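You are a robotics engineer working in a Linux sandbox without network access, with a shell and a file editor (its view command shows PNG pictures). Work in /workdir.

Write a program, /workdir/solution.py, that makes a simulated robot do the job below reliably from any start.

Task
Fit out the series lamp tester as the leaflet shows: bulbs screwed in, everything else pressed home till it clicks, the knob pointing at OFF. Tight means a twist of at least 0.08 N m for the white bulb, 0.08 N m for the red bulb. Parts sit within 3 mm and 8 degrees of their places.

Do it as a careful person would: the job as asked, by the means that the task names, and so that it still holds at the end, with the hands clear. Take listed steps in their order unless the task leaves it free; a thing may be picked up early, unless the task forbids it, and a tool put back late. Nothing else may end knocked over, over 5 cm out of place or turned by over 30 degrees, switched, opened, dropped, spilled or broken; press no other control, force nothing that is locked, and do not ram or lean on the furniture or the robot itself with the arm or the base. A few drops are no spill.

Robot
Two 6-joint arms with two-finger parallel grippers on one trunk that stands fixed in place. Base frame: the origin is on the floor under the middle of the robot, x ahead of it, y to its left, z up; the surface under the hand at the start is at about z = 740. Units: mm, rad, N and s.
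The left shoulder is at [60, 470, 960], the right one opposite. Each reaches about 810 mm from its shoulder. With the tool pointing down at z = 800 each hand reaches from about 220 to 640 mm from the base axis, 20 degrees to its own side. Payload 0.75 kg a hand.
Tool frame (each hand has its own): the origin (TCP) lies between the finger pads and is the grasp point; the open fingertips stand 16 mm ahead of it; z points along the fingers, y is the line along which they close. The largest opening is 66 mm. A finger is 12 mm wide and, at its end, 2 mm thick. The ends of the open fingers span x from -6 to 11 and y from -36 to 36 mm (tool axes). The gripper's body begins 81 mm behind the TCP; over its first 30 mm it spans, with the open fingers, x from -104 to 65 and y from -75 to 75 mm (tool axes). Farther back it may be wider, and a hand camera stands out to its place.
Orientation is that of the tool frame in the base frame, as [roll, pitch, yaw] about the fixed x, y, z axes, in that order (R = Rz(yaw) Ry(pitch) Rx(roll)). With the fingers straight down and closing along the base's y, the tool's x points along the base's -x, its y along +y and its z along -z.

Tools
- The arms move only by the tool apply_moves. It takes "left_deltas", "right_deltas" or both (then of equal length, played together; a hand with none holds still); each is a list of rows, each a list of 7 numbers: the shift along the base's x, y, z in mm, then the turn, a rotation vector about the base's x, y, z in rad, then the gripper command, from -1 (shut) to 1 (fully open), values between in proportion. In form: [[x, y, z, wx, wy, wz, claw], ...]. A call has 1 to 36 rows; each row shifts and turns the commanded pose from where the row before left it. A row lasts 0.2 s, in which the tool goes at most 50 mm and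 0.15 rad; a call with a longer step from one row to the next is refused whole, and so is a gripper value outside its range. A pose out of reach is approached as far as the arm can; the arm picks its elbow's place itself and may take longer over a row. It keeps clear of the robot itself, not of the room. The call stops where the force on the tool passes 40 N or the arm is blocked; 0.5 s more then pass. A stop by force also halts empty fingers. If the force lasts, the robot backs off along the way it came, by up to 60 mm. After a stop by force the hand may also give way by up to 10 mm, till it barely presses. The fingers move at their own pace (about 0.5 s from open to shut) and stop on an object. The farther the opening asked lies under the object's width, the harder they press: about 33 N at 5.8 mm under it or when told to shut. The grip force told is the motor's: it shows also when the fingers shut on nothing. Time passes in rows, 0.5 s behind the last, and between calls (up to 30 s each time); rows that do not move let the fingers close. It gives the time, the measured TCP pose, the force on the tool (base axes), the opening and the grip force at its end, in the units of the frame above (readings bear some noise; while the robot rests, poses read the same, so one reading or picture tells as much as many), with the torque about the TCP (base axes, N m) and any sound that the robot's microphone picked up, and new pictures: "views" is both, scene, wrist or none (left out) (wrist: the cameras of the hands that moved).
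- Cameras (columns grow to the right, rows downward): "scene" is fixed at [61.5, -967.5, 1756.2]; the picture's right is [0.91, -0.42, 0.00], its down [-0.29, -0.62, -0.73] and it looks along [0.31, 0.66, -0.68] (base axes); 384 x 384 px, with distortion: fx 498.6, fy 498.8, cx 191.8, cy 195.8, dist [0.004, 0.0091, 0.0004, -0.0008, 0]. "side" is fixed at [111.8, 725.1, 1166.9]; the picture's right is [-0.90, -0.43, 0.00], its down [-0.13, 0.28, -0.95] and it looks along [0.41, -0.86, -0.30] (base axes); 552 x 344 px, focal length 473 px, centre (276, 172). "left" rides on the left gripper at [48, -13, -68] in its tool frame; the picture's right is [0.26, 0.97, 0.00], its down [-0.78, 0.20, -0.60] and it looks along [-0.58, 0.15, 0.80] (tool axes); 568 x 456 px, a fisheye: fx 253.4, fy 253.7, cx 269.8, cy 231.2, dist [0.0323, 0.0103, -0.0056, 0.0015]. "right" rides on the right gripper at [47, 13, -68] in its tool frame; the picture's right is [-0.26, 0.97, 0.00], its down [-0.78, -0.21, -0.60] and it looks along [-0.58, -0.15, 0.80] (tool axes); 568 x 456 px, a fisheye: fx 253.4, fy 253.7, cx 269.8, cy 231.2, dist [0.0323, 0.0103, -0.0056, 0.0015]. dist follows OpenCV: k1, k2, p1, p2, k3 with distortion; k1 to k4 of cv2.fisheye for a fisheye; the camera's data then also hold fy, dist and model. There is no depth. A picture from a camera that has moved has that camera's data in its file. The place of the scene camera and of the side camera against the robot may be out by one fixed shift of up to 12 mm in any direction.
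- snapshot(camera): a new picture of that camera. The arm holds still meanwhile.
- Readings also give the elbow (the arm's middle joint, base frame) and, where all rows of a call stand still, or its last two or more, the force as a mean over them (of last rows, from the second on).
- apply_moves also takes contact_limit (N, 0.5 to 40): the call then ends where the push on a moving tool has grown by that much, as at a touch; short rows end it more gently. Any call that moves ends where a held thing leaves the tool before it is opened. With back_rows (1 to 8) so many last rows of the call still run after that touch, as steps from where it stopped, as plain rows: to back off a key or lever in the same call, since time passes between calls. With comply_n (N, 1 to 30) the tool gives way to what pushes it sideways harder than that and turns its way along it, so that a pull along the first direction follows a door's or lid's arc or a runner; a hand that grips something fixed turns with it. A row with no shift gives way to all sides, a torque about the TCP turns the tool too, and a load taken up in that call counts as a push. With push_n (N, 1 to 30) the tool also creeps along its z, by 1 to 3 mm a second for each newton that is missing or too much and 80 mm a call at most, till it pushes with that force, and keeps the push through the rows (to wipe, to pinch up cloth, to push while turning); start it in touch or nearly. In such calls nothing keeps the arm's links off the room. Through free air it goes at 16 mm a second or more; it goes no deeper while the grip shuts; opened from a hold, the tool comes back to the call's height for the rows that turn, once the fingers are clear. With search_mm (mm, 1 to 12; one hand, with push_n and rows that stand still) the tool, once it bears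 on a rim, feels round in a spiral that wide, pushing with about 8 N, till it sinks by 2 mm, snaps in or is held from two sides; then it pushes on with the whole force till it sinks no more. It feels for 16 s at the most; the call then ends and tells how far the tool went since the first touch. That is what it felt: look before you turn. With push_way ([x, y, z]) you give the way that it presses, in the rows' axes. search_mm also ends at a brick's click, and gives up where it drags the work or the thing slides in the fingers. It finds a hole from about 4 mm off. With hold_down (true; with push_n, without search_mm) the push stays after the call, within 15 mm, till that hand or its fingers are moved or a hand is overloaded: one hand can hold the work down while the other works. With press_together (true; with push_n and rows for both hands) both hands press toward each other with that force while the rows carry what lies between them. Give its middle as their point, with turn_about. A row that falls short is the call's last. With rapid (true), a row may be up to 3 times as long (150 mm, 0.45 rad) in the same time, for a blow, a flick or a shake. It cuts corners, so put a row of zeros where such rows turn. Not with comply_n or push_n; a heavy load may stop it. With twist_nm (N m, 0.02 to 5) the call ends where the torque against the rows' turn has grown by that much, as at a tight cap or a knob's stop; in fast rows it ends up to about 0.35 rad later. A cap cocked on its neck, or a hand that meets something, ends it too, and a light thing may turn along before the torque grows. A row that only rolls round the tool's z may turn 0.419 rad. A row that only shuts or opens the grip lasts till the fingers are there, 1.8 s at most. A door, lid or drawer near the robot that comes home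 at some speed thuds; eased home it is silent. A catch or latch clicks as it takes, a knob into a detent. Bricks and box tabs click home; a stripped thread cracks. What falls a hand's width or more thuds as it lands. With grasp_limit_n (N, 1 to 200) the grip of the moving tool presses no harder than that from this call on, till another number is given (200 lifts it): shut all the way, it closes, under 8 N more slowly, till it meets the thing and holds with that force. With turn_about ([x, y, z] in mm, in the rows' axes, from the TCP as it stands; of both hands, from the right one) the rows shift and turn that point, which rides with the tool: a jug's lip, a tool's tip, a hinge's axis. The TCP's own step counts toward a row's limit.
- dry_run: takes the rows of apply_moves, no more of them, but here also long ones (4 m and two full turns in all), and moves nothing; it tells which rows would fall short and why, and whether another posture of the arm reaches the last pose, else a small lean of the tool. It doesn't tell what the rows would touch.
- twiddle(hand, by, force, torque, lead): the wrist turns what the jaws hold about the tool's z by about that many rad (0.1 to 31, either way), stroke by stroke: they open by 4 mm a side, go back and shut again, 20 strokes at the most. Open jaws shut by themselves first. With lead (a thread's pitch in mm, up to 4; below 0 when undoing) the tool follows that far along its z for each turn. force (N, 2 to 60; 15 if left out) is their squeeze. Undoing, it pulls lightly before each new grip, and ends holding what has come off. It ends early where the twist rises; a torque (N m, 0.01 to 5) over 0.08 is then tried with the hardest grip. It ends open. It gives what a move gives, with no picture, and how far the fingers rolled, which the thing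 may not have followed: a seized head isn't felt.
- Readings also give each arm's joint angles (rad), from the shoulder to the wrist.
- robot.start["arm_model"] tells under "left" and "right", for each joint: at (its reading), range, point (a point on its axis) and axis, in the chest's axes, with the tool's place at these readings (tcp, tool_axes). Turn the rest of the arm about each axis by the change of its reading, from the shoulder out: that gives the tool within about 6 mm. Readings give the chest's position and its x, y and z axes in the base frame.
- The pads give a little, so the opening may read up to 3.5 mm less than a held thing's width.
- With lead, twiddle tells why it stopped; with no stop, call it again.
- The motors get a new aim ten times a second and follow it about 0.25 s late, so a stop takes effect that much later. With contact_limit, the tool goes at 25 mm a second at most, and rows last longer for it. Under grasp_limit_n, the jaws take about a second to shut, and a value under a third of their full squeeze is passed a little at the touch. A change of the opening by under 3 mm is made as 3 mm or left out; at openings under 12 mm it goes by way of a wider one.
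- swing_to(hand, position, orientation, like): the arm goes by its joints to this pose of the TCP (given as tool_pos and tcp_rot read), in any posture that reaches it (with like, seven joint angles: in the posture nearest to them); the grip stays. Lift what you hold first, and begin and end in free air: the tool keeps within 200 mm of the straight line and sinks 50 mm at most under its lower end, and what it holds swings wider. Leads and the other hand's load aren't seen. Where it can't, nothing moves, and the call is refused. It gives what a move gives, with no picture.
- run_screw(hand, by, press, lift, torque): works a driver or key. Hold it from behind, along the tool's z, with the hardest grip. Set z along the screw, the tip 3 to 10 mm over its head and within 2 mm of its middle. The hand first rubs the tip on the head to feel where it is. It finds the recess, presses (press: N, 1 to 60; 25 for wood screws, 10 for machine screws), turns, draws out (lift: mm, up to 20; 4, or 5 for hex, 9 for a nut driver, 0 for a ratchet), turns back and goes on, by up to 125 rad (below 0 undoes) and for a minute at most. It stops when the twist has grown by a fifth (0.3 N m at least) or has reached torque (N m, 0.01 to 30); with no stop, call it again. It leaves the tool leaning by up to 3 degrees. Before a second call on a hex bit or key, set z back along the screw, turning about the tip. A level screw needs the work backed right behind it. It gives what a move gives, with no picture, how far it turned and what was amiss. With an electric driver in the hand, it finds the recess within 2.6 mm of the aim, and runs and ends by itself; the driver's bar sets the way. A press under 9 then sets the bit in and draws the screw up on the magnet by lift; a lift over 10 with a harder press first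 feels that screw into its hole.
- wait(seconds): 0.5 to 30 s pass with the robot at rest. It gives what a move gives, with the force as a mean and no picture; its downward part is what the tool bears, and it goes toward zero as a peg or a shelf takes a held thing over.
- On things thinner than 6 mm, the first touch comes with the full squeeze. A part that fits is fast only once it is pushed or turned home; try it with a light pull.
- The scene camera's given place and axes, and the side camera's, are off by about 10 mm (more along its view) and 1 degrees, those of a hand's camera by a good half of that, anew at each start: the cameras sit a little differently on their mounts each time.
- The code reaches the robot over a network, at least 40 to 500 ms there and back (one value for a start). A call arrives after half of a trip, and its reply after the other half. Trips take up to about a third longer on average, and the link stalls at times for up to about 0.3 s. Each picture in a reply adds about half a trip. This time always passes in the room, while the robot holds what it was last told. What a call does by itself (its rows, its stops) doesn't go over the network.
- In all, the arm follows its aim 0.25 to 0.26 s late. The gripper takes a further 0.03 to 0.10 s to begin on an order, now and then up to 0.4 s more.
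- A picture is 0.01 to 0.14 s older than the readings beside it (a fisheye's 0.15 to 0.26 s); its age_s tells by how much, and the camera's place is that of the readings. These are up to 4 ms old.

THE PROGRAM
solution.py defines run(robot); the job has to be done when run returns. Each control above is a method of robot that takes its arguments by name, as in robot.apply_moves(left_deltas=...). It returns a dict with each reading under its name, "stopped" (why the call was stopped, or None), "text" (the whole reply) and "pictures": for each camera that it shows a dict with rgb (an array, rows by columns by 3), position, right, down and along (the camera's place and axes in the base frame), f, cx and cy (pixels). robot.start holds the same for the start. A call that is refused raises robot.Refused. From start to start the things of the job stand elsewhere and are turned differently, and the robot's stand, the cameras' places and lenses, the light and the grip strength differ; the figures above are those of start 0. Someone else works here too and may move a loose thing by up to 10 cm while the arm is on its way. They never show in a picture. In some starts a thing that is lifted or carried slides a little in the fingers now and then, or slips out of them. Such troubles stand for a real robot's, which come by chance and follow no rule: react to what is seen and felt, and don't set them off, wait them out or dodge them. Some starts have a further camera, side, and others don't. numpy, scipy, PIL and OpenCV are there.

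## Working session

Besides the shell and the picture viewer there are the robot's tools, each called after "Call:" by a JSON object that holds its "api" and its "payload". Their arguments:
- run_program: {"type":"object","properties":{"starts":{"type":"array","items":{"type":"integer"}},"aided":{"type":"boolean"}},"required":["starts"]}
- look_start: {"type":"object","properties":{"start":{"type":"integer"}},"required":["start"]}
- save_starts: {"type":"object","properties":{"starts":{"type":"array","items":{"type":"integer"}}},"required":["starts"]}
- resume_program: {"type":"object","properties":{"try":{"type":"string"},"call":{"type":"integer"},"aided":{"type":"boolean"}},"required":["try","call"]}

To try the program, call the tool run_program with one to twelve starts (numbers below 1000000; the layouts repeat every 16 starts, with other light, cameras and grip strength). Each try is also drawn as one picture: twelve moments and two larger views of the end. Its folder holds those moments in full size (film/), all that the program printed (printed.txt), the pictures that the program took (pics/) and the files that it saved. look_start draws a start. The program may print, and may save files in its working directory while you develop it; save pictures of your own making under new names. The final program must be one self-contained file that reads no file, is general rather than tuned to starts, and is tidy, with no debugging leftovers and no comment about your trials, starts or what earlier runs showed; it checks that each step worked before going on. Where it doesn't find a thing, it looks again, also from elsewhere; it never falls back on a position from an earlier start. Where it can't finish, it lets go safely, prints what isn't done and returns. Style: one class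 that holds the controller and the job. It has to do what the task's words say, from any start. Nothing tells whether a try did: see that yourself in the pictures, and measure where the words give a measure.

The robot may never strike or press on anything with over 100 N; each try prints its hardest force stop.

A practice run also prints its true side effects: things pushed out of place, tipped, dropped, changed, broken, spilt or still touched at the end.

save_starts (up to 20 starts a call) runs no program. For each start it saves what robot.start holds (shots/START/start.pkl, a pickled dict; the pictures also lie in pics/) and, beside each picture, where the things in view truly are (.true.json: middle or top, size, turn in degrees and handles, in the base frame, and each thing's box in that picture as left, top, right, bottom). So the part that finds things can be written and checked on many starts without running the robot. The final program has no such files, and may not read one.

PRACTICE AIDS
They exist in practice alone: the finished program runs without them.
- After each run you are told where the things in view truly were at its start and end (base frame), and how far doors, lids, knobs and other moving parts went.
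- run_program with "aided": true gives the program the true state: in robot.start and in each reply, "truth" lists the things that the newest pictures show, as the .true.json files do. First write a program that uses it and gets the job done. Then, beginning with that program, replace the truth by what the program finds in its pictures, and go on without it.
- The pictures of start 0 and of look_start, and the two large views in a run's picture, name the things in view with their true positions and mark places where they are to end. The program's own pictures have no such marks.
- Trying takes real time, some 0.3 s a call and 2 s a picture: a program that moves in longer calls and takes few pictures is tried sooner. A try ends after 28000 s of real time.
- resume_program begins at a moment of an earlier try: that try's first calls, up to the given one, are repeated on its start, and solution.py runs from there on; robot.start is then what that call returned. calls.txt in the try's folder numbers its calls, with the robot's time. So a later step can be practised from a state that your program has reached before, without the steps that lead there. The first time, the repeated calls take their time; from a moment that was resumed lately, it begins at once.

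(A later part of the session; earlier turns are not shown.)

```bash
cd /workdir && sed -n 1,560p solution.py
```

```text
"""Fits out the series lamp tester: lens, knob, links, fuses, capacitors and bulbs, in the leaflet's order.

The hands' cameras tie each arm to a model of the tester, and find the loose parts by their paints and outlines. Each part
is taken (and set down on the way, where it lies the wrong way round), felt into its socket, and pressed till it clicks
or screwed till it is tight. Lengths are in mm, angles in rad, forces in N."""
from contextlib import suppress
from typing import NamedTuple

import cv2
import numpy as np
from scipy import ndimage
from scipy.spatial.transform import Rotation

# ---------------------------------------------------------------- geometry

EX, EY, EZ = np.eye(3)


def unit(v):
    v = np.asarray(v, float)
    return v / np.maximum(np.linalg.norm(v, axis=-1, keepdims=True), 1e-12)


def turn(w):
    """Rotation matrix of a rotation vector."""
    return cv2.Rodrigues(np.asarray(w, float))[0]


def rotvec(R):
    return Rotation.from_matrix(R[:3, :3]).as_rotvec()


def pose(R=np.eye(3), p=np.zeros(3)):
    T = np.zeros(np.broadcast_shapes(np.shape(R)[:-2], np.shape(p)[:-1]) + (4, 4))
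    T[..., :3, :3], T[..., :3, 3], T[..., 3, 3] = R, p, 1
    return T


def at(*p):
    return pose(p=np.array(p, float))


def inv(T):
    R = np.swapaxes(T[..., :3, :3], -1, -2)
    return pose(R, -(R @ T[..., :3, 3:])[..., 0])


def apply(T, pts):
    """The points under a pose, or under each of a stack of poses."""
    origin = T[..., :3, 3]
    return pts @ np.swapaxes(T[..., :3, :3], -1, -2) + (origin[..., None, :] if np.ndim(pts) > 1 else origin)


def shifted(T, d):
    return pose(T[..., :3, :3], T[..., :3, 3] + d)


def nudged(T, x):
    """T shifted by x[:3] and turned about its origin by x[3:], in its parent's axes."""
    return pose(turn(x[3:]) @ T[:3, :3], T[:3, 3] + x[:3])


def difference(A, B):
    """The nudge that takes B to A."""
    return np.r_[A[:3, 3] - B[:3, 3], rotvec(A[:3, :3] @ B[:3, :3].T)]


def turned_about(T, point, w):
    R = turn(w)
    return pose(R @ T[:3, :3], point + R @ (T[:3, 3] - point))


def frame(z, x_hint):
    """Axes with the given z, and x as near to the hint as possible."""
    z = unit(z)
    x = np.asarray(x_hint, float) - z * np.dot(x_hint, z)
    if np.linalg.norm(x) < 1e-6:
        x = np.cross(z, EY if abs(z[1]) < 0.9 else EX)
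    x = unit(x)
    return np.c_[x, np.cross(z, x), z]


def angle_between(a, b):
    return float(np.arccos(np.clip(np.dot(unit(a), unit(b)), -1, 1)))


def rot(axis, a):
    """The rotation about a coordinate axis (0, 1 or 2), for an angle or an array of angles."""
    R = np.zeros(np.shape(a) + (3, 3))
    i, j = (axis + 1) % 3, (axis + 2) % 3
    R[..., axis, axis], R[..., i, i], R[..., j, j], R[..., j, i], R[..., i, j] = 1, np.cos(a), np.cos(a), np.sin(a), -np.sin(a)
    return R


def rot_x(a):
    return rot(0, a)


def rot_y(a):
    return rot(1, a)


def rot_z(a):
    return rot(2, a)


def combinations(*values):
    return [g.ravel() for g in np.meshgrid(*values, indexing="ij")]


def around(n):
    return np.arange(n) * 2 * np.pi / n


def score_of(entry):
    return entry[-1]


class Chain:
    """Kinematics of one arm: waist, shoulder, elbow and a three-axis wrist. Takes stacks of postures and poses."""

    JOINTS = [0, 1, 3, 4, 5, 6]
    UPPER, BEND, FORE, HAND = np.hypot(300.0, 60.0), np.arctan2(60.0, 300.0), 300.0, 199.75

    def __init__(self, model, chest):
        self.shoulder = np.array(model["point"][1]) + chest
        self.sign = np.sign(model["axis"][0][2])
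        self.low, self.high = np.array(model["range"])[self.JOINTS].T

    def forward(self, q):
        q, s = np.moveaxis(q, -1, 0), self.sign
        waist = rot_z(s * q[0])
        upper, fore = waist @ rot_y(q[1] + self.BEND), waist @ rot_y(q[1] + q[2])
        R = fore @ rot_z(s * q[3]) @ rot_y(q[4]) @ rot_z(s * q[5])
        return pose(R, self.shoulder + self.UPPER * upper[..., 2] + self.FORE * fore[..., 2] + self.HAND * R[..., 2])

    def inverse(self, T):
        """The posture with the elbow up and the wrist bent down; out of reach, the arm is straight."""
        s = self.sign
        w = T[..., :3, 3] - self.HAND * T[..., :3, 2] - self.shoulder
        c = np.clip(((w * w).sum(-1) - self.UPPER ** 2 - self.FORE ** 2) / (2 * self.UPPER * self.FORE), -1, 1)
        bend, waist = np.arccos(c), np.arctan2(w[..., 1], w[..., 0])
        upper = np.arctan2(np.hypot(w[..., 0], w[..., 1]), w[..., 2]) - np.arctan2(self.FORE * np.sin(bend), self.UPPER + self.FORE * c)
        M = rot_y(-upper - bend) @ rot_z(-waist) @ T[..., :3, :3]
        return np.stack([s * waist, upper - self.BEND, bend + self.BEND, s * np.arctan2(M[..., 1, 2], M[..., 0, 2]),
                         np.arccos(np.clip(M[..., 2, 2], -1, 1)), s * np.arctan2(M[..., 2, 1], -M[..., 2, 0])], -1)

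    def margin(self, q):
        """How far, in rad, a posture is from the joints' ends, from a straight elbow and from a straight wrist."""
        limits = np.minimum(q - self.low, self.high - q).min(-1) - 0.03
        return np.minimum(limits, np.minimum(q[..., 2] - self.BEND - 0.3, q[..., 4] - 0.2))

    def lag(self, q, way):
        """How far a joint's aim is ahead of it when it has last moved that way: by its sag and by its friction."""
        elbow = 0.65 * np.sin(q[1] + q[2]) + 0.25 * self.forward(q)[:3, 2] @ rot_z(self.sign * q[0]) @ EX
        loads = np.array([0, 1.1 * np.sin(q[1] + self.BEND) + elbow, elbow, 0, 0, 0])
        return way * (np.array([0.003, 0.003, 0.002, 0.003, 0.002, 0.003]) + 0.0065 * np.abs(loads)) - 0.015 * loads


# ---------------------------------------------------------------- pictures

class Lens:
    """A fisheye's projection, in the camera's own axes."""

    def __init__(self, picture):
        self.f = np.array([picture["f"], picture.get("fy", picture["f"])])
        self.c = np.array([picture["cx"], picture["cy"]])
        self.k = np.array(picture["dist"])
        self.height, self.width = picture["rgb"].shape[:2]
        self.angles = np.linspace(0, 1.6, 400)
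        self.radii = self.radius(self.angles)
        v, u = np.mgrid[:self.height, :self.width]
        self.pixels = np.stack([u, v], -1).astype(float)
        self.rim = np.hypot(u - self.c[0], v - self.c[1]) > 1.15 * self.f[0]
        self.rim[[0, -1]] = self.rim[:, [0, -1]] = True

    def radius(self, a):
        a2, k = a * a, self.k
        return a * (1 + a2 * (k[0] + a2 * (k[1] + a2 * (k[2] + a2 * k[3]))))

    def project(self, P):
        r = np.maximum(np.hypot(P[..., 0], P[..., 1]), 1e-9)
        a = np.minimum(np.arctan2(r, P[..., 2]), 1.6)
        return P[..., :2] * (self.radius(a) / r)[..., None] * self.f + self.c

    def rays(self, uv):
        m = (np.asarray(uv, float) - self.c) / self.f
        r = np.maximum(np.hypot(m[..., 0], m[..., 1]), 1e-9)
        a = np.interp(r, self.radii, self.angles)
        return np.concatenate([m * (np.sin(a) / r)[..., None], np.cos(a)[..., None]], -1)


# ---------------------------------------------------------------- shapes

def spaced(length, step):
    n = max(1, int(length / step + 0.5))
    return (np.arange(n) + 0.5) / n


class Box:
    """An upright block; `bevel` rounds its edges, and `slots` are the mouths, as flat blocks, of holes through it."""

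    def __init__(self, x, y, z0, z1, size_x, size_y, paint, bevel=0.0, slots=()):
        self.centre = np.array([x, y, (z0 + z1) / 2])
        self.half = np.array([size_x, size_y, z1 - z0]) / 2
        self.paint, self.bevel, self.slots, self.reach = paint, bevel, slots, np.linalg.norm(self.half)

    def hit(self, eye, rays):
        d = np.where(np.abs(rays) < 1e-9, 1e-9, rays)
        mid, span = (self.centre - eye) / d, self.half / np.abs(d)
        near, far = (mid - span).max(1), (mid + span).min(1)
        ok = (near <= far) & (near > 0)
        if self.bevel:
            p = eye + rays * np.where(ok, (near + far) / 2, 0)[:, None]
            ok &= self.distance(p) < 0.1
        return np.where(ok, near, np.inf), np.full(len(rays), self.paint)

    def outline(self, eye, step):
        points, ways = [], []
        core = self.half - self.bevel
        e = eye - self.centre
        for a in range(3):
            if core[a] < 0.3:
                continue
            b, c = (a + 1) % 3, (a + 2) % 3
            for sb, sc in ((1, 1), (1, -1), (-1, 1), (-1, -1)):
                if (sb * e[b] > self.half[b]) == (sc * e[c] > self.half[c]):
                    continue
                t = spaced(2 * core[a], step)
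                p = np.zeros((len(t), 3))
                p[:, a], p[:, b], p[:, c] = (2 * t - 1) * core[a], sb * core[b], sc * core[c]
                out = unit(np.cross(np.eye(3)[a], p[0] - e))
                out *= np.sign(out[b] * sb + out[c] * sc)
                points.append(self.centre + p + self.bevel * out)
                ways.append(np.tile(np.eye(3)[a], (len(t), 1)))
        return points, ways

    def distance(self, P):
        d = np.abs(P - self.centre) - (self.half - self.bevel)
        distance = np.linalg.norm(np.maximum(d, 0), axis=-1) + np.minimum(d.max(-1), 0) - self.bevel
        for slot in self.slots:
            distance = np.maximum(distance, (slot.half - np.abs(P - slot.centre))[..., :2].min(-1))
        return distance

    def skin(self, step):
        p = np.stack(combinations(*[np.linspace(-h, h, int(2 * h / step) + 2) for h in self.half]), -1)
        p = p[(np.abs(p) > self.half - 1e-6).any(1)]
        core = np.clip(p, self.bevel - self.half, self.half - self.bevel)
        return self.centre + core + self.bevel * unit(p - core)


class Round:
    """An upright cylinder or cone; `bore` is (radius, depth, wall's paint, floor's paint)."""

    def __init__(self, x, y, z0, z1, radius, paint, top_radius=None, bore=None):
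        self.centre = np.array([x, y, (z0 + z1) / 2])
        self.half, self.paint, self.bore = (z1 - z0) / 2, paint, bore
        self.radii = (radius, radius if top_radius is None else top_radius)
        self.mean, self.slope = np.mean(self.radii), (self.radii[1] - radius) / (z1 - z0)
        self.reach = np.hypot(max(self.radii), self.half)

    def hit(self, eye, rays):
        e, (dx, dy, dz) = eye - self.centre, rays.T
        dz = np.where(np.abs(dz) < 1e-9, 1e-9, dz)
        r = self.mean + self.slope * e[2]
        a = dx * dx + dy * dy - (self.slope * dz) ** 2
        a = np.where(np.abs(a) < 1e-12, 1e-12, a)
        b = e[0] * dx + e[1] * dy - r * self.slope * dz
        disc = b * b - a * (e[0] ** 2 + e[1] ** 2 - r * r)
        side = (-b - np.sqrt(np.maximum(disc, 0))) / a
        t = np.where((disc > 0) & (side > 0) & (np.abs(e[2] + side * dz) <= self.half), side, np.inf)
        up = int(e[2] > 0)
        cap = ((2 * up - 1) * self.half - e[2]) / dz
        off = np.hypot(e[0] + cap * dx, e[1] + cap * dy)
        on_cap = (off <= self.radii[up]) & (cap > 0) & (abs(e[2]) > self.half)
        t = np.where(on_cap, cap, t)
        paint = np.full(len(rays), self.paint)
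        if self.bore and up:
            radius, depth, wall, floor = self.bore
            down = (self.half - depth - e[2]) / dz
            on_floor = np.hypot(e[0] + down * dx, e[1] + down * dy) < radius
            paint = np.where(on_cap & (off < radius), np.where(on_floor, floor, wall), paint)
        return t, paint

    def outline(self, eye, step):
        e = eye - self.centre
        rings = [(self.radii[1], self.half)] + ([(self.radii[0], -self.half)] if self.half > 0.3 else [])
        if self.bore:
            rings += [(self.bore[0], self.half), (self.bore[0], self.half - self.bore[1])]
        points, ways = [], []
        for r, z in rings:
            a = 2 * np.pi * spaced(2 * np.pi * r, step)
            points.append(self.centre + np.c_[r * np.cos(a), r * np.sin(a), np.full(len(a), z)])
            ways.append(np.c_[-np.sin(a), np.cos(a), 0 * a])
        c = (self.mean + self.slope * e[2]) / max(np.hypot(e[0], e[1]), 1e-6)
        if abs(c) < 1 and self.half > 0.9:
            z = (2 * spaced(2 * self.half, step) - 1) * self.half
            for a in np.arctan2(e[1], e[0]) + np.array([-1, 1]) * np.arccos(c):
                out = np.array([np.cos(a), np.sin(a), 0])
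                points.append(self.centre + np.outer(self.mean + self.slope * z, out) + np.outer(z, EZ))
                ways.append(np.tile(unit(EZ + self.slope * out), (len(z), 1)))
        return points, ways

    def distance(self, P):
        p = P - self.centre
        z = np.clip(p[..., 2], -self.half, self.half)
        dr, dz = np.hypot(p[..., 0], p[..., 1]) - self.mean - self.slope * z, np.abs(p[..., 2]) - self.half
        distance = np.hypot(np.maximum(dr, 0), np.maximum(dz, 0)) + np.minimum(np.maximum(dr, dz), 0)
        if self.bore:
            return np.maximum(distance, np.minimum(self.bore[0] - np.hypot(p[..., 0], p[..., 1]), p[..., 2] - self.half + self.bore[1]))
        return distance

    def skin(self, step):
        rings = [(self.mean + self.slope * z, z) for z in np.linspace(-self.half, self.half, int(2 * self.half / step) + 2)]
        for r, z in zip(self.radii, (-self.half, self.half)):
            rings += [(inner, z) for inner in np.arange(r - step, 0, -step)]
        return self.centre + np.concatenate([circle(r, z, step) for r, z in rings])


class Ball:
    def __init__(self, z, radius, paint):
        self.centre, self.reach, self.paint = np.array([0, 0, z], float), radius, paint

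    def hit(self, eye, rays):
        e = self.centre - eye
        b = rays @ e
        disc = b * b - e @ e + self.reach ** 2
        return np.where((disc > 0) & (b > 0), b - np.sqrt(np.abs(disc)), np.inf), np.full(len(rays), self.paint)

    def outline(self, eye, step):
        e = eye - self.centre
        c = min(self.reach / np.linalg.norm(e), 0.99)
        ring, R = circle(self.reach * np.sqrt(1 - c * c), self.reach * c, step), frame(e, EX)
        return [self.centre + ring @ R.T], [unit(np.cross(EZ, ring)) @ R.T]

    def distance(self, P):
        return np.linalg.norm(P - self.centre, axis=-1) - self.reach

    def skin(self, step):
        a = np.pi * spaced(np.pi * self.reach, step)
        return self.centre + np.concatenate([circle(self.reach * np.sin(b), self.reach * np.cos(b), step) for b in a])


def circle(radius, z, step):
    a = 2 * np.pi * spaced(2 * np.pi * radius, min(step, radius))
    return np.c_[radius * np.cos(a), radius * np.sin(a), np.full(len(a), z)]


class Solid:
    """A rigid thing made of boxes, cylinders and balls."""

    def __init__(self, pieces):
        self.pieces = pieces
        self.centres = np.array([p.centre for p in pieces])
        self.reaches = np.array([p.reach for p in pieces])

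    def cast(self, eye, rays):
        """For each ray: the distance to the thing, the piece that it meets and the paint there."""
        e = self.centres - eye
        along = e @ rays.T
        d2, r2 = (e * e).sum(1)[:, None], self.reaches[:, None] ** 2
        close = (d2 - along ** 2 < r2) & ((along > 0) | (d2 < r2))
        depth, piece, paint = np.full(len(rays), np.inf), np.full(len(rays), -1), np.full(len(rays), -1)
        for k in np.flatnonzero(close.any(1)):
            i = np.flatnonzero(close[k])
            t, p = self.pieces[k].hit(eye, rays[i])
            first = t < depth[i]
            i = i[first]
            depth[i], piece[i], paint[i] = t[first], k, p[first]
        return depth, piece, paint

    def outline(self, eye, spacing):
        """Points that may lie on an edge in a picture from `eye`, their tangents and their pieces."""
        points, ways, owners = [], [], []
        for k, piece in enumerate(self.pieces):
            p, w = piece.outline(eye, spacing * max(np.linalg.norm(piece.centre - eye), 0.6 * piece.reach))
            points += p
            ways += w
            owners += [np.full(len(q), k) for q in p]
        return np.concatenate(points), np.concatenate(ways), np.concatenate(owners)

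    def distance(self, P):
        return np.min([p.distance(P) for p in self.pieces], 0)

    def skin(self, step):
        return np.concatenate([p.skin(step) for p in self.pieces])


# ---------------------------------------------------------------- the things of the job

(CREAM, CHINA, STEEL, GREY, BLACK, BAKELITE, SLOT, WOOD, BOARD, TABLE, MAT, RED, ORANGE, SHELL, BRASS, YELLOW,
 GREEN, BLUE, ZINC, SHEEN) = range(20)
# Per paint: hue (two log ratios), the way in which it varies most, its spread along and across that, its log brightness.
PAINTS = np.array([
    [0.05, -0.18, -0.82, 0.025, 0.018, 4.97, 5.50], [0.03, -0.11, -0.92, 0.039, 0.018, 4.85, 5.56],
    [0.03, -0.09, -0.92, 0.050, 0.019, 4.44, 5.44], [0.08, -0.18, -1.35, 0.038, 0.021, 4.41, 5.02],
    [0.05, -0.14, -1.18, 0.189, 0.067, 3.26, 4.49], [0.045, -0.075, -0.9, 0.040, 0.022, 3.25, 4.9],
    [0.37, -0.36, -1.17, 0.164, 0.087, 2.63, 3.79], [0.32, -0.36, -1.06, 0.072, 0.025, 3.35, 4.67],
    [0.18, -0.35, -1.10, 0.036, 0.022, 4.19, 5.04], [0.18, -0.23, -1.00, 0.040, 0.019, 3.75, 4.97],
    [-0.17, -0.20, -0.16, 0.022, 0.021, 4.20, 4.80], [1.05, -0.22, -0.11, 0.298, 0.065, 3.70, 5.00],
    [0.55, -1.26, -1.48, 0.319, 0.065, 3.81, 4.92], [0.45, -1.00, -1.44, 0.456, 0.075, 3.47, 4.48],
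    [0.30, -0.86, -1.37, 0.112, 0.028, 3.86, 4.84], [0.21, -1.09, -1.53, 0.269, 0.030, 3.76, 5.18],
    [-0.46, -0.50, 0.71, 0.086, 0.032, 3.94, 5.08], [-0.37, 0.29, -0.43, 0.085, 0.024, 3.96, 5.17],
    [0.04, -0.10, -0.92, 0.050, 0.019, 4.20, 4.95], [0.0, -0.11, 0.0, 0.150, 0.120, 5.15, 5.60]], np.float32)
WARMER_IN_SHADE = np.float32(np.isin(np.arange(len(PAINTS)), (BAKELITE, WOOD)) * 0.12)
BENCH_COLOUR = np.array([153.0, 140.0, 114.0])
BOARD_TOP, PLATE = 9.0, 48.8
LAMPS = {"red bulb": (52.0, 40.0), "white bulb": (52.0, 115.0)}
CUPS = {"green capacitor": (-45.0, 20.0, 17.5, GREEN), "blue capacitor": (-45.0, 75.0, 15.0, BLUE),
        "yellow capacitor": (-45.0, 125.0, 12.5, YELLOW)}
JACKS = [(-12.0, -45.0), (-47.0, -45.0), (-82.0, -45.0)]
FUSE_BASES = [(50.0, -45.0), (50.0, -115.0)]
NEON, SHAFT = (4.0, -3.0), (-55.0, -118.0)
BULB_RINGS = [(75.0, 225.0), (75.0, 305.0)]
LINK_HOLDERS = [(-10.0, -225.0), (-55.0, -225.0), (-100.0, -225.0)]
FUSE_HOLDERS = [(70.0, -225.0), (70.0, -300.0)]


def tester():
    """The empty tester. It sets the bench's frame: the origin on the table under its middle, x away from its front."""
    z = PLATE
    pieces = [Box(0, 0, BOARD_TOP, z - 0.4, 210, 330, WOOD), Box(0, 0, z - 0.4, z, 200, 320, CREAM)]
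    for (x, y), ring in zip(LAMPS.values(), (RED, GREY)):
        pieces += [Round(x, y, z, z + 0.1, 33.5, ring), Round(x, y, z, z + 2.5, 28.7, CHINA),
                   Round(x, y, z + 2.5, z + 25, 20.8, CHINA, bore=(12.9, 20, SHELL, SHELL))]
    for x, y, r, paint in CUPS.values():
        pieces += [Round(x, y, z, z + 0.1, r + 7.5, paint),
                   Round(x, y, z, z + 13, r + 2.9, BLACK, bore=(r + 0.6, 12.8, BLACK, paint))]
    for x, y in JACKS:
        for side in (-9.5, 9.5):
            pieces += [Round(x, y + side, z, z + 15, 6.2, RED), Box(x, y + side, z + 15, z + 15.05, 4.3, 4.3, SLOT)]
    for x, y in FUSE_BASES:
        pieces += [Box(x, y, z, z + 15.6, 66, 32, CHINA)]
        pieces += [Box(x + side, y, z + 15.6, z + 15.65, 11, 3.1, SLOT) for side in (-18, 18)]
    pieces += [Round(*NEON, z, z + 2.4, 10.4, GREY), Round(*NEON, z + 2.4, z + 9.5, 4.3, STEEL),
               Round(*SHAFT, z, z + 2.1, 8, BRASS), Round(*SHAFT, z + 2.1, z + 14.4, 2.9, STEEL)]
    return Solid(pieces)


def job_board():
    """The board on which the tester stands, with its holders for the loose parts."""
    z = BOARD_TOP
    pieces = [Box(0, 0, 0, z, 250, 720, BOARD)]
    pieces += [Round(x, y, z, z + 17, 21.2, WOOD, bore=(15.2, 16.9, WOOD, WOOD)) for x, y in BULB_RINGS]
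    pieces += [Round(x, y, z, z + 3.5, r + 5.5, WOOD, bore=(r + 0.5, 3.4, WOOD, BOARD))
               for x, y, r in ((-75, 215, 12.5), (-20, 265, 15), (-75, 315, 17.5))]
    for x, y in LINK_HOLDERS:
        slots = [Box(x, y + side, z + 15, z + 15.05, 5.8, 5.8, SLOT) for side in (-9.5, 9.5)]
        pieces += [Box(x, y, z, z + 15, 18, 38, WOOD, slots=slots), *slots]
    for x, y in FUSE_HOLDERS:
        slots = [Box(x + side, y, z + 13, z + 13.05, 12.8, 5.8, SLOT) for side in (-18, 18)]
        pieces += [Box(x, y, z, z + 13, 60, 26, WOOD, slots=slots), *slots]
    pieces += [Round(x, -305, z, z + 8, 2.0, STEEL) for x in (-25, -90)]
    return Solid(pieces)


class Mark(NamedTuple):
    """Points on an end face. A mix of their tones, less that of any points beside them, passes `least`, and plainly so by `plain`."""

    points: np.ndarray
    beside: np.ndarray
    mix: tuple
    least: float
    plain: float


class Kind:
    """A sort of part. Its own frame has z up as it is fitted, and the origin in the middle of its main piece.

    spins: in how many turns about z it looks the same.  sockets: its fitted poses.  sink: how far it goes into them.
    pinches: (the axis that the jaws close along, the points that they may hold).  stands: what may be up when it is set down.
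    twins: turns that lay the main piece on itself but give the part another look.  mark: tells twins apart, unless prongs do.
    holders: its places on the board.  thread: how far it is screwed down from where it stands in its socket."""

    def __init__(self, name, pieces, spins, sockets, sink, pinches, stands, twins, mark=None, holders=(), thread=0.0):
        self.name, self.solid, self.paint, self.sink, self.mark, self.thread = name, Solid(pieces), pieces[0].paint, sink, mark, thread
        self.spins, self.twins, self.pinches = pose(rot_z(around(spins))), pose(np.array(twins)), pinches
        self.sockets, self.holders = ([at(*place) for place in places] for places in (sockets, holders))
        self.telling = EZ * (np.sign(mark.points[0, 2]) if mark else -1)
        self.round, self.turnable = not isinstance(pieces[0], Box), spins == 1
        self.rests = np.array([frame(up, EX).T for up in ([EX, EZ, -EZ] if self.round else [EX, EY, EZ, -EZ])])
        self.skin = self.solid.skin(4.0)
        self.skin = self.skin[self.solid.distance(self.skin) > -0.5]
        self.foot, self.top, self.size = self.skin[:, 2].min(), self.skin[:, 2].max(), np.linalg.norm(self.skin, axis=1).max()
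        self.stands = [pose(frame(up, EY).T, -(self.skin @ unit(up)).min() * EZ) for up in stands]
        bulk = [piece for piece in pieces if piece.distance(piece.centre) < -0.7]
        points = [piece.skin(1.5) for piece in bulk]
        paints, points = np.repeat([piece.paint for piece in bulk], list(map(len, points))), np.concatenate(points)
        chosen = np.random.default_rng(0).permutation(np.flatnonzero(self.solid.distance(points) > -0.3))[:160]
        points, self.dot_paints = points[chosen], paints[chosen]
        self.normals = np.float32(unit(np.stack([self.solid.distance(points + e) - self.solid.distance(points - e) for e in np.eye(3)], 1)))
        self.dots = np.float32(np.c_[points - 0.3 * self.normals, np.ones(len(points))])


def kinds():
    """The parts, in the leaflet's order."""
    def grid(x=(0,), y=(0,), z=(0,)):
        return np.stack(combinations(x, y, z), 1)

    ends = [np.eye(3), rot_x(np.pi)]
    red = (2 / 3, -1 / 3, 1)
    pointer = np.linspace([4, 0, 9.1], [13, 0, 9.1], 8)
    beside = np.concatenate([pointer @ rot_z(a) for a in (-0.9, -0.6, 0.6, 0.9)])
    made = [
        Kind("lens", [Round(0, 0, -6.7, 6.7, 9, ORANGE), Round(0, 0, 6.7, 9.9, 9, ORANGE, 5.5)],
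             spins=24, sockets=[(*NEON, PLATE + 9.1)], sink=7.1, pinches=[(EY, grid(z=(0, 3))), (EZ, grid(z=(1.6,)))],
             stands=[EZ, EX], twins=ends,
             mark=Mark(circle(7, -6.7, 2), circle(2.5, -6.7, 1), red, 0.07, 0.08)),
        Kind("knob", [Round(0, 0, -8.9, 8.9, 16, BAKELITE, 15.4), Box(8.2, 0, 8.9, 9.3, 12.5, 2.8, STEEL)],
             spins=1, sockets=[(*SHAFT, PLATE + 11.2)], sink=12.1,
             pinches=[(R @ EY, grid(z=(1,))) for R in rot_z(around(24)[:12])] + [(EZ, grid())],
             stands=[EZ, EX], twins=[end @ spin for end in ends for spin in rot_z(around(72))],
             mark=Mark(pointer, beside, red, 0.15, 0.25)),
        Kind("link", [Box(0, 0, -11.85, 11.85, 12.7, 32.7, BAKELITE, 2.4)] + [Round(0, y, -25.5, -11.85, 1.7, STEEL) for y in (-9.5, 9.5)],
             spins=2, sockets=[(x, y, PLATE + 27) for x, y in JACKS], sink=14.0,
             pinches=[(EY, grid(x=(-2, 2), z=(-2, 4))), (EX, grid(y=(-7, 0, 7), z=(0, 4))), (EZ, grid(x=(-2, 2), y=(-2, 0, 2)))],
             stands=[EX, EY, -EZ], twins=ends,
             holders=[(x, y, BOARD_TOP + 27) for x, y in LINK_HOLDERS]),
        Kind("fuse", [Box(0, 0, -11, 11, 55.9, 21.8, CHINA, 2.6)] + [Box(x, 0, -22.8, -11, 9.9, 1.6, BRASS) for x in (-18, 18)],
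             spins=2, sockets=[(x, y, PLATE + 26.6) for x, y in FUSE_BASES], sink=12.0,
             pinches=[(EY, grid(x=(-22, -11, 0, 11, 22), z=(0, 5))), (EX, grid(z=(0, 3))), (EZ, grid(y=(-3, 0, 3)))],
             stands=[EX, EY, -EZ], twins=rot_x(around(4)), holders=[(x, y, BOARD_TOP + 24) for x, y in FUSE_HOLDERS])]
    for name, (x, y, r, paint) in CUPS.items():
        hue = PAINTS[paint, :2]
        black_top = Mark(circle(r - 6, 25.3, 3), np.zeros((0, 3)), (*-hue / (hue @ hue), 0), -0.55, 0.06)
        made.append(Kind(name, [Round(0, 0, -25.3, 24.5, r, paint), Round(0, 0, 24.5, 25.3, r, paint, r - 0.8),
                                Round(0, 0, 25.3, 25.35, r - 2, BAKELITE)],
                         spins=24, sockets=[(x, y, PLATE + 25.5)], sink=12.8, pinches=[(EY, grid(z=(-10, 0, 8, 16))), (EZ, grid())],
                         stands=[EZ, EX], twins=ends, mark=black_top))
    for (name, place), paint in zip(LAMPS.items(), (RED, CHINA)):
        made.append(Kind(name, [Ball(0, 22.5, paint), Round(0, 0, -26.9, -11.3, 12.8, paint, 18), Round(0, 0, -46.2, -26.9, 12.8, ZINC),
                                Round(0, 0, -51.5, -46.2, 5.7, ZINC, 12.8)],
                         spins=24, sockets=[(*place, PLATE + 67)], sink=9.0, pinches=[(R @ EY, grid()) for R in rot_x([0, 0.35, 0.7])],
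                         stands=[(0.978, 0, 0.208)], twins=ends[:1], holders=[(x, y, BOARD_TOP + 51.5) for x, y in BULB_RINGS],
                         thread=10.7))
    return {kind.name: kind for kind in made}


# ---------------------------------------------------------------- the hand

# Cross-sections of a finger in tool axes: z, least x, greatest x, thickness.
FINGER = np.array([[15.8, -2.3, 7.3, 1.6], [6.8, -5.8, 10.2, 2.4], [-3.2, -9.1, 11.0, 8.4], [-15.2, -13.4, 13.6, 12.1],
                   [-27.2, -17.7, 16.2, 16.0], [-36.2, -20.8, 17.1, 20.4], [-41.2, -22.7, 21.8, 20.2],
                   [-46.2, -24.4, 26.4, 19.1], [-51.2, -26.3, 26.7, 19.7], [-56.2, -26.7, 24.5, 19.6],
                   [-71.2, -23.6, 20.1, 19.3], [-82.0, -23.6, 20.1, 19.3]])
TIP, PADS = np.array([2.5, 0.0, 15.8]), np.array([2.5, 0.0, 8.0])
FINGER_LEAN = 0.099


def finger_corners(gap, side):
    z, x0, x1, thick = FINGER.T
    inner = gap / 2 + 0.14 + FINGER_LEAN * (TIP[2] - z)
    return np.stack([np.c_[x, side * y, z] for x, y in ((x0, inner), (x1, inner), (x1, inner + thick), (x0, inner + thick))], 1)


def finger_mask(lens, mount, gap):
    """The pixels that the fingers cover."""
    mask = np.zeros((lens.height, lens.width), np.uint8)
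    for side in (-1, 1):
        C = finger_corners(gap, side)
```

Call:
{"api": "run_program", "payload": {"starts": [92,93,94,95,96,97,98,99]}}

```text
start 92: the program ran to its end; ended at 1937 s after 820 calls; force stops 0; side effects: none; picture: runs/047_start92/film.png
truly, at the start (base frame, mm): white bulb middle [585.0, 360.0, 786.0], turned -90.0 degrees; red bulb middle [520.0, 452.0, 769.0], turned -165.0 degrees; china fuse carrier middle [418.0, -236.0, 757.0], turned -90.0 degrees; china fuse carrier middle [579.0, -208.0, 760.0], turned -57.0 degrees; yellow test capacitor middle [360.0, 507.0, 752.0], turned -146.0 degrees; blue test capacitor middle [351.0, 422.0, 755.0], turned -176.0 degrees; green test capacitor middle [276.0, 402.0, 758.0], turned 146.0 degrees; black shorting link middle [524.0, -119.0, 755.0], turned 51.0 degrees; black shorting link middle [635.0, -232.0, 749.0], turned 18.0 degrees; black shorting link middle [389.0, -126.0, 755.0], turned 45.0 degrees; regulator knob middle [485.0, -170.0, 758.0], turned -90.0 degrees; orange neon lens middle [630.0, -178.0, 757.0], turned 110.0 degrees; series lamp tester middle [510.0, 135.0, 782.0], turned -90.0 degrees; tester job board middle [510.0, 135.0, 753.0], turned -90.0 degrees
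truly, at the end (base frame, mm): white bulb middle [561.0, 251.0, 831.0], turned 176.0 degrees; red bulb middle [562.0, 176.0, 831.0], turned -83.0 degrees; china fuse carrier middle [561.0, 21.0, 810.0], turned 90.0 degrees; china fuse carrier middle [561.0, 91.0, 810.0], turned 90.0 degrees; yellow test capacitor middle [464.0, 260.0, 815.0], turned 67.0 degrees; blue test capacitor middle [464.0, 210.0, 815.0], turned -39.0 degrees; green test capacitor middle [464.0, 155.0, 815.0], turned 39.0 degrees; black shorting link middle [463.0, 90.0, 810.0], turned 90.0 degrees; black shorting link middle [428.0, 90.0, 810.0], turned 90.0 degrees; black shorting link middle [498.0, 90.0, 810.0], turned 90.0 degrees; regulator knob middle [456.0, 17.0, 802.0], turned -89.0 degrees; orange neon lens middle [514.0, 132.0, 801.0], turned 102.0 degrees; blue work t-shirt middle [477.0, -362.0, 784.0], its own corners (two of the hem, then the upper outer ends) [[384.0, -370.0, 743.0], [487.0, -344.0, 742.0], [396.0, -487.0, 752.0], [409.0, -303.0, 741.0]], the middle of its top edge [586.0, -393.0, 744.0], 12% lying open; dark running coil middle [465.0, -570.0, 774.0], turned 0.0 degrees
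The tester is fitted out.

start 93: the program ran to its end; ended at 1668 s after 712 calls; force stops 0; side effects: none; picture: runs/047_start93/film.png
truly, at the start (base frame, mm): white bulb middle [585.0, 310.0, 786.0], turned -90.0 degrees; red bulb middle [615.0, 361.0, 768.0], turned -107.0 degrees; china fuse carrier middle [647.0, -158.0, 758.0], turned 0.0 degrees; china fuse carrier middle [395.0, -176.0, 760.0], turned 177.0 degrees; yellow test capacitor middle [316.0, 215.0, 752.0], turned 22.0 degrees; blue test capacitor middle [431.0, 337.0, 764.0], turned -109.0 degrees; green test capacitor middle [401.0, 412.0, 766.0], turned -30.0 degrees; black shorting link middle [559.0, -177.0, 755.0], turned 2.0 degrees; black shorting link middle [534.0, -252.0, 755.0], turned 157.0 degrees; black shorting link middle [485.0, -176.0, 755.0], turned -100.0 degrees; regulator knob middle [477.0, -266.0, 758.0], turned 100.0 degrees; orange neon lens middle [427.0, -247.0, 757.0], turned -97.0 degrees; series lamp tester middle [510.0, 85.0, 782.0], turned -90.0 degrees; tester job board middle [510.0, 85.0, 753.0], turned -90.0 degrees; blue work t-shirt middle [477.0, -412.0, 784.0], its own corners (two of the hem, then the upper outer ends) [[383.0, -420.0, 743.0], [487.0, -394.0, 742.0], [396.0, -537.0, 752.0], [409.0, -353.0, 741.0]], the middle of its top edge [586.0, -444.0, 744.0], 12% lying open
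truly, at the end (base frame, mm): white bulb middle [562.0, 198.0, 831.0], turned -129.0 degrees; red bulb middle [561.0, 123.0, 831.0], turned 123.0 degrees; china fuse carrier middle [559.0, -32.0, 810.0], turned 90.0 degrees; china fuse carrier middle [559.0, 38.0, 810.0], turned 90.0 degrees; yellow test capacitor middle [465.0, 209.0, 815.0], turned 93.0 degrees; blue test capacitor middle [464.0, 159.0, 815.0], turned -179.0 degrees; green test capacitor middle [464.0, 104.0, 815.0], turned 84.0 degrees; black shorting link middle [497.0, 39.0, 810.0], turned 89.0 degrees; black shorting link middle [427.0, 39.0, 810.0], turned 89.0 degrees; black shorting link middle [462.0, 39.0, 810.0], turned 89.0 degrees; regulator knob middle [453.0, -34.0, 802.0], turned -92.0 degrees; orange neon lens middle [513.0, 81.0, 801.0], turned -58.0 degrees; blue work t-shirt middle [477.0, -412.0, 784.0], its own corners (two of the hem, then the upper outer ends) [[383.0, -420.0, 743.0], [487.0, -394.0, 742.0], [396.0, -537.0, 752.0], [409.0, -353.0, 741.0]], the middle of its top edge [586.0, -444.0, 744.0], 12% lying open
The tester is fitted out.

start 94: the program ran to its end; ended at 1688 s after 735 calls; force stops 0; side effects: none; picture: runs/047_start94/film.png
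truly, at the start (base frame, mm): white bulb middle [567.0, 397.0, 768.0], turned 59.0 degrees; red bulb middle [533.0, 468.0, 768.0], turned 82.0 degrees; china fuse carrier middle [435.0, -87.0, 763.0], turned -180.0 degrees; china fuse carrier middle [633.0, -241.0, 757.0], turned -90.0 degrees; yellow test capacitor middle [323.0, 277.0, 752.0], turned -150.0 degrees; blue test capacitor middle [354.0, 407.0, 755.0], turned 93.0 degrees; green test capacitor middle [404.0, 383.0, 767.0], turned 144.0 degrees; black shorting link middle [522.0, -142.0, 755.0], turned 86.0 degrees; black shorting link middle [438.0, -179.0, 755.0], turned 52.0 degrees; black shorting link middle [376.0, -145.0, 750.0], turned -85.0 degrees; regulator knob middle [500.0, -213.0, 758.0], turned -141.0 degrees; orange neon lens middle [388.0, -201.0, 757.0], turned -34.0 degrees; series lamp tester middle [510.0, 135.0, 782.0], turned -90.0 degrees; blue work t-shirt middle [477.0, -362.0, 784.0], its own corners (two of the hem, then the upper outer ends) [[383.0, -370.0, 743.0], [487.0, -344.0, 742.0], [396.0, -487.0, 752.0], [409.0, -303.0, 741.0]], the middle of its top edge [586.0, -394.0, 744.0], 12% lying open; tester job board middle [510.0, 135.0, 753.0], turned -90.0 degrees
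truly, at the end (base frame, mm): white bulb middle [558.0, 253.0, 831.0], turned 91.0 degrees; red bulb middle [560.0, 178.0, 831.0], turned -23.0 degrees; china fuse carrier middle [560.0, 93.0, 810.0], turned -89.0 degrees; china fuse carrier middle [561.0, 23.0, 810.0], turned -89.0 degrees; yellow test capacitor middle [461.0, 261.0, 815.0], turned 94.0 degrees; blue test capacitor middle [462.0, 211.0, 815.0], turned 29.0 degrees; green test capacitor middle [463.0, 156.0, 815.0], turned 66.0 degrees; black shorting link middle [462.0, 91.0, 810.0], turned 91.0 degrees; black shorting link middle [497.0, 92.0, 810.0], turned 91.0 degrees; black shorting link middle [427.0, 90.0, 810.0], turned 91.0 degrees; regulator knob middle [455.0, 18.0, 802.0], turned -88.0 degrees; orange neon lens middle [512.0, 134.0, 801.0], turned 134.0 degrees; blue work t-shirt middle [477.0, -362.0, 784.0], its own corners (two of the hem, then the upper outer ends) [[383.0, -370.0, 743.0], [487.0, -344.0, 742.0], [396.0, -487.0, 752.0], [409.0, -303.0, 741.0]], the middle of its top edge [586.0, -394.0, 744.0], 12% lying open; dark running coil middle [465.0, -570.0, 774.0], turned 0.0 degrees; bright starting coil middle [535.0, -570.0, 774.0], turned 0.0 degrees
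The tester is fitted out.

start 95: the program ran to its end; ended at 1911 s after 885 calls; force stops 0; side effects: none; picture: runs/047_start95/film.png
truly, at the start (base frame, mm): white bulb middle [585.0, 160.0, 786.0], turned -90.0 degrees; red bulb middle [545.0, 221.0, 768.0], turned -31.0 degrees; china fuse carrier middle [666.0, -296.0, 757.0], turned 17.0 degrees; china fuse carrier middle [527.0, -414.0, 760.0], turned -83.0 degrees; yellow test capacitor middle [316.0, 135.0, 752.0], turned 148.0 degrees; blue test capacitor middle [367.0, 142.0, 760.0], turned 130.0 degrees; green test capacitor middle [332.0, 242.0, 757.0], turned -120.0 degrees; black shorting link middle [457.0, -431.0, 754.0], turned -75.0 degrees; black shorting link middle [363.0, -301.0, 750.0], turned 40.0 degrees; black shorting link middle [509.0, -328.0, 755.0], turned 116.0 degrees; regulator knob middle [416.0, -349.0, 758.0], turned 12.0 degrees; orange neon lens middle [585.0, -330.0, 757.0], turned -23.0 degrees; series lamp tester middle [510.0, -65.0, 782.0], turned -90.0 degrees; tester job board middle [510.0, -65.0, 753.0], turned -90.0 degrees; blue work t-shirt middle [477.0, -562.0, 784.0], its own corners (two of the hem, then the upper outer ends) [[383.0, -570.0, 743.0], [487.0, -544.0, 742.0], [396.0, -687.0, 752.0], [409.0, -503.0, 741.0]], the middle of its top edge [586.0, -594.0, 744.0], 12% lying open
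truly, at the end (base frame, mm): white bulb middle [558.0, 52.0, 831.0], turned -164.0 degrees; red bulb middle [560.0, -23.0, 831.0], turned 136.0 degrees; china fuse carrier middle [561.0, -178.0, 810.0], turned -89.0 degrees; china fuse carrier middle [560.0, -108.0, 810.0], turned -89.0 degrees; yellow test capacitor middle [462.0, 60.0, 815.0], turned 110.0 degrees; blue test capacitor middle [462.0, 11.0, 815.0], turned 73.0 degrees; green test capacitor middle [463.0, -44.0, 815.0], turned 85.0 degrees; black shorting link middle [427.0, -110.0, 810.0], turned 91.0 degrees; black shorting link middle [497.0, -109.0, 810.0], turned 91.0 degrees; black shorting link middle [462.0, -109.0, 810.0], turned 91.0 degrees; regulator knob middle [456.0, -183.0, 802.0], turned -91.0 degrees; orange neon lens middle [513.0, -66.0, 801.0], turned -61.0 degrees; blue work t-shirt middle [477.0, -560.0, 780.0], its own corners (two of the hem, then the upper outer ends) [[383.0, -570.0, 742.0], [488.0, -543.0, 742.0], [397.0, -688.0, 752.0], [409.0, -503.0, 741.0]], the middle of its top edge [586.0, -594.0, 744.0], 12% lying open
The tester is fitted out.

start 96: the program ran to its end; ended at 1969 s after 911 calls; force stops 0; side effects: none; picture: runs/047_start96/film.png
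truly, at the start (base frame, mm): white bulb middle [590.0, 219.0, 769.0], turned 25.0 degrees; red bulb middle [674.0, 241.0, 768.0], turned 176.0 degrees; china fuse carrier middle [670.0, -437.0, 757.0], turned -90.0 degrees; china fuse carrier middle [630.0, -365.0, 768.0], turned -90.0 degrees; yellow test capacitor middle [476.0, 185.0, 762.0], turned -76.0 degrees; blue test capacitor middle [415.0, 66.0, 760.0], turned 127.0 degrees; green test capacitor middle [389.0, 131.0, 757.0], turned 4.0 degrees; black shorting link middle [625.0, -310.0, 768.0], turned 12.0 degrees; black shorting link middle [443.0, -431.0, 753.0], turned -1.0 degrees; black shorting link middle [597.0, -407.0, 755.0], turned 175.0 degrees; regulator knob middle [501.0, -359.0, 758.0], turned -144.0 degrees; orange neon lens middle [526.0, -438.0, 748.0], turned 96.0 degrees; blue work t-shirt middle [527.0, -562.0, 784.0], its own corners (two of the hem, then the upper outer ends) [[433.0, -570.0, 743.0], [537.0, -544.0, 742.0], [446.0, -687.0, 752.0], [459.0, -503.0, 741.0]], the middle of its top edge [636.0, -594.0, 744.0], 12% lying open; series lamp tester middle [560.0, -65.0, 782.0], turned -90.0 degrees; tester job board middle [560.0, -65.0, 753.0], turned -90.0 degrees
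truly, at the end (base frame, mm): white bulb middle [611.0, 51.0, 831.0], turned 130.0 degrees; red bulb middle [612.0, -24.0, 831.0], turned 146.0 degrees; china fuse carrier middle [612.0, -179.0, 810.0], turned 91.0 degrees; china fuse carrier middle [611.0, -109.0, 810.0], turned -89.0 degrees; yellow test capacitor middle [514.0, 60.0, 815.0], turned 66.0 degrees; blue test capacitor middle [515.0, 10.0, 815.0], turned 100.0 degrees; green test capacitor middle [515.0, -45.0, 815.0], turned 110.0 degrees; black shorting link middle [549.0, -110.0, 810.0], turned 91.0 degrees; black shorting link middle [479.0, -110.0, 810.0], turned 90.0 degrees; black shorting link middle [514.0, -110.0, 810.0], turned 90.0 degrees; regulator knob middle [506.0, -183.0, 802.0], turned -92.0 degrees; orange neon lens middle [564.0, -68.0, 801.0], turned -158.0 degrees; blue work t-shirt middle [528.0, -560.0, 778.0], its own corners (two of the hem, then the upper outer ends) [[433.0, -570.0, 742.0], [537.0, -544.0, 742.0], [448.0, -690.0, 752.0], [459.0, -503.0, 741.0]], the middle of its top edge [636.0, -594.0, 744.0], 12% lying open
The tester is fitted out.

start 97: the program ran to its end; ended at 1423 s after 694 calls; force stops 0; side effects: none; picture: runs/047_start97/film.png
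truly, at the start (base frame, mm): white bulb middle [721.0, 347.0, 760.0], turned -145.0 degrees; red bulb middle [729.0, 464.0, 760.0], turned 144.0 degrees; china fuse carrier middle [588.0, -275.0, 760.0], turned -105.0 degrees; china fuse carrier middle [575.0, -181.0, 760.0], turned 70.0 degrees; yellow test capacitor middle [362.0, 228.0, 752.0], turned 73.0 degrees; blue test capacitor middle [328.0, 353.0, 755.0], turned -57.0 degrees; green test capacitor middle [509.0, 438.0, 766.0], turned 57.0 degrees; black shorting link middle [469.0, -187.0, 755.0], turned -25.0 degrees; black shorting link middle [517.0, -240.0, 755.0], turned -160.0 degrees; black shorting link middle [653.0, -157.0, 746.0], turned 16.0 degrees; regulator knob middle [422.0, -264.0, 758.0], turned -64.0 degrees; orange neon lens middle [420.0, -220.0, 757.0], turned -90.0 degrees; series lamp tester middle [510.0, 85.0, 782.0], turned -90.0 degrees; tester job board middle [510.0, 85.0, 753.0], turned -90.0 degrees; blue work t-shirt middle [477.0, -412.0, 784.0], its own corners (two of the hem, then the upper outer ends) [[383.0, -420.0, 743.0], [487.0, -394.0, 742.0], [396.0, -537.0, 752.0], [409.0, -353.0, 741.0]], the middle of its top edge [586.0, -444.0, 744.0], 12% lying open
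truly, at the end (base frame, mm): white bulb middle [556.0, 203.0, 831.0], turned -12.0 degrees; red bulb middle [558.0, 128.0, 831.0], turned 30.0 degrees; china fuse carrier middle [558.0, 43.0, 810.0], turned -89.0 degrees; china fuse carrier middle [559.0, -27.0, 810.0], turned -89.0 degrees; yellow test capacitor middle [460.0, 211.0, 815.0], turned 25.0 degrees; blue test capacitor middle [460.0, 161.0, 815.0], turned -175.0 degrees; green test capacitor middle [461.0, 106.0, 815.0], turned -110.0 degrees; black shorting link middle [461.0, 41.0, 810.0], turned 92.0 degrees; black shorting link middle [496.0, 42.0, 810.0], turned 91.0 degrees; black shorting link middle [426.0, 41.0, 810.0], turned 92.0 degrees; regulator knob middle [454.0, -32.0, 802.0], turned -88.0 degrees; orange neon lens middle [511.0, 84.0, 801.0], turned -43.0 degrees; blue work t-shirt middle [477.0, -412.0, 784.0], its own corners (two of the hem, then the upper outer ends) [[383.0, -420.0, 743.0], [487.0, -394.0, 742.0], [396.0, -537.0, 752.0], [409.0, -353.0, 741.0]], the middle of its top edge [586.0, -444.0, 744.0], 12% lying open
The tester is fitted out.

start 98: the program ran to its end; ended at 1973 s after 831 calls; force stops 0; side effects: none; picture: runs/047_start98/film.png
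truly, at the start (base frame, mm): white bulb middle [681.0, 154.0, 759.0], turned -28.0 degrees; red bulb middle [613.0, 267.0, 768.0], turned -144.0 degrees; china fuse carrier middle [651.0, -351.0, 757.0], turned 0.0 degrees; china fuse carrier middle [542.0, -368.0, 763.0], turned -175.0 degrees; yellow test capacitor middle [328.0, 87.0, 752.0], turned 55.0 degrees; blue test capacitor middle [507.0, 160.0, 764.0], turned -59.0 degrees; green test capacitor middle [290.0, 262.0, 758.0], turned 6.0 degrees; black shorting link middle [606.0, -429.0, 754.0], turned 1.0 degrees; black shorting link middle [358.0, -419.0, 746.0], turned 105.0 degrees; black shorting link middle [370.0, -354.0, 751.0], turned 46.0 degrees; regulator knob middle [440.0, -438.0, 754.0], turned -90.0 degrees; orange neon lens middle [526.0, -455.0, 748.0], turned -150.0 degrees; blue work t-shirt middle [477.0, -562.0, 784.0], its own corners (two of the hem, then the upper outer ends) [[383.0, -570.0, 743.0], [487.0, -544.0, 742.0], [396.0, -687.0, 752.0], [409.0, -503.0, 741.0]], the middle of its top edge [586.0, -594.0, 744.0], 12% lying open; series lamp tester middle [510.0, -65.0, 782.0], turned -90.0 degrees; tester job board middle [510.0, -65.0, 753.0], turned -90.0 degrees
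truly, at the end (base frame, mm): white bulb middle [561.0, 51.0, 831.0], turned -61.0 degrees; red bulb middle [561.0, -24.0, 831.0], turned 117.0 degrees; china fuse carrier middle [560.0, -179.0, 810.0], turned -90.0 degrees; china fuse carrier middle [560.0, -109.0, 810.0], turned -90.0 degrees; yellow test capacitor middle [464.0, 60.0, 815.0], turned 73.0 degrees; blue test capacitor middle [464.0, 10.0, 815.0], turned 140.0 degrees; green test capacitor middle [464.0, -45.0, 815.0], turned 92.0 degrees; black shorting link middle [428.0, -110.0, 810.0], turned 90.0 degrees; black shorting link middle [498.0, -110.0, 810.0], turned 90.0 degrees; black shorting link middle [463.0, -110.0, 810.0], turned 90.0 degrees; regulator knob middle [455.0, -183.0, 802.0], turned -89.0 degrees; orange neon lens middle [513.0, -67.0, 801.0], turned 74.0 degrees; blue work t-shirt middle [478.0, -562.0, 782.0], its own corners (two of the hem, then the upper outer ends) [[383.0, -570.0, 743.0], [487.0, -544.0, 742.0], [397.0, -688.0, 752.0], [409.0, -503.0, 741.0]], the middle of its top edge [586.0, -594.0, 744.0], 12% lying open
The tester is fitted out.

start 99: the program ran to its end; ended at 1838 s after 829 calls; force stops 0; side effects: none; picture: runs/047_start99/film.png
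truly, at the start (base frame, mm): white bulb middle [585.0, 310.0, 786.0], turned -90.0 degrees; red bulb middle [676.0, 488.0, 760.0], turned -93.0 degrees; china fuse carrier middle [664.0, -146.0, 757.0], turned 18.0 degrees; china fuse carrier middle [516.0, -213.0, 760.0], turned 127.0 degrees; yellow test capacitor middle [324.0, 317.0, 752.0], turned -119.0 degrees; blue test capacitor middle [319.0, 233.0, 755.0], turned -86.0 degrees; green test capacitor middle [535.0, 416.0, 767.0], turned 28.0 degrees; black shorting link middle [581.0, -247.0, 755.0], turned 87.0 degrees; black shorting link middle [650.0, -207.0, 751.0], turned 11.0 degrees; black shorting link middle [387.0, -171.0, 755.0], turned -2.0 degrees; regulator knob middle [407.0, -287.0, 754.0], turned 97.0 degrees; orange neon lens middle [518.0, -312.0, 750.0], turned 116.0 degrees; series lamp tester middle [510.0, 85.0, 782.0], turned -90.0 degrees; dark running coil middle [465.0, -720.0, 774.0], turned 0.0 degrees; dark running coil middle [465.0, -620.0, 774.0], turned 0.0 degrees; tester job board middle [510.0, 85.0, 753.0], turned -90.0 degrees
truly, at the end (base frame, mm): white bulb middle [561.0, 201.0, 831.0], turned 84.0 degrees; red bulb middle [561.0, 126.0, 831.0], turned 143.0 degrees; china fuse carrier middle [560.0, -29.0, 810.0], turned 90.0 degrees; china fuse carrier middle [560.0, 41.0, 810.0], turned 90.0 degrees; yellow test capacitor middle [464.0, 210.0, 815.0], turned 54.0 degrees; blue test capacitor middle [464.0, 160.0, 815.0], turned 35.0 degrees; green test capacitor middle [464.0, 105.0, 815.0], turned 17.0 degrees; black shorting link middle [463.0, 40.0, 810.0], turned 90.0 degrees; black shorting link middle [428.0, 40.0, 810.0], turned 90.0 degrees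; black shorting link middle [498.0, 40.0, 810.0], turned 90.0 degrees; regulator knob middle [455.0, -33.0, 802.0], turned -90.0 degrees; orange neon lens middle [513.0, 83.0, 801.0], turned 156.0 degrees; blue work t-shirt middle [477.0, -411.0, 782.0], its own corners (two of the hem, then the upper outer ends) [[383.0, -420.0, 742.0], [487.0, -394.0, 742.0], [398.0, -540.0, 752.0], [408.0, -353.0, 741.0]], the middle of its top edge [586.0, -444.0, 744.0], 12% lying open; dark running coil middle [465.0, -620.0, 774.0], turned 0.0 degrees
The tester is fitted out.
```

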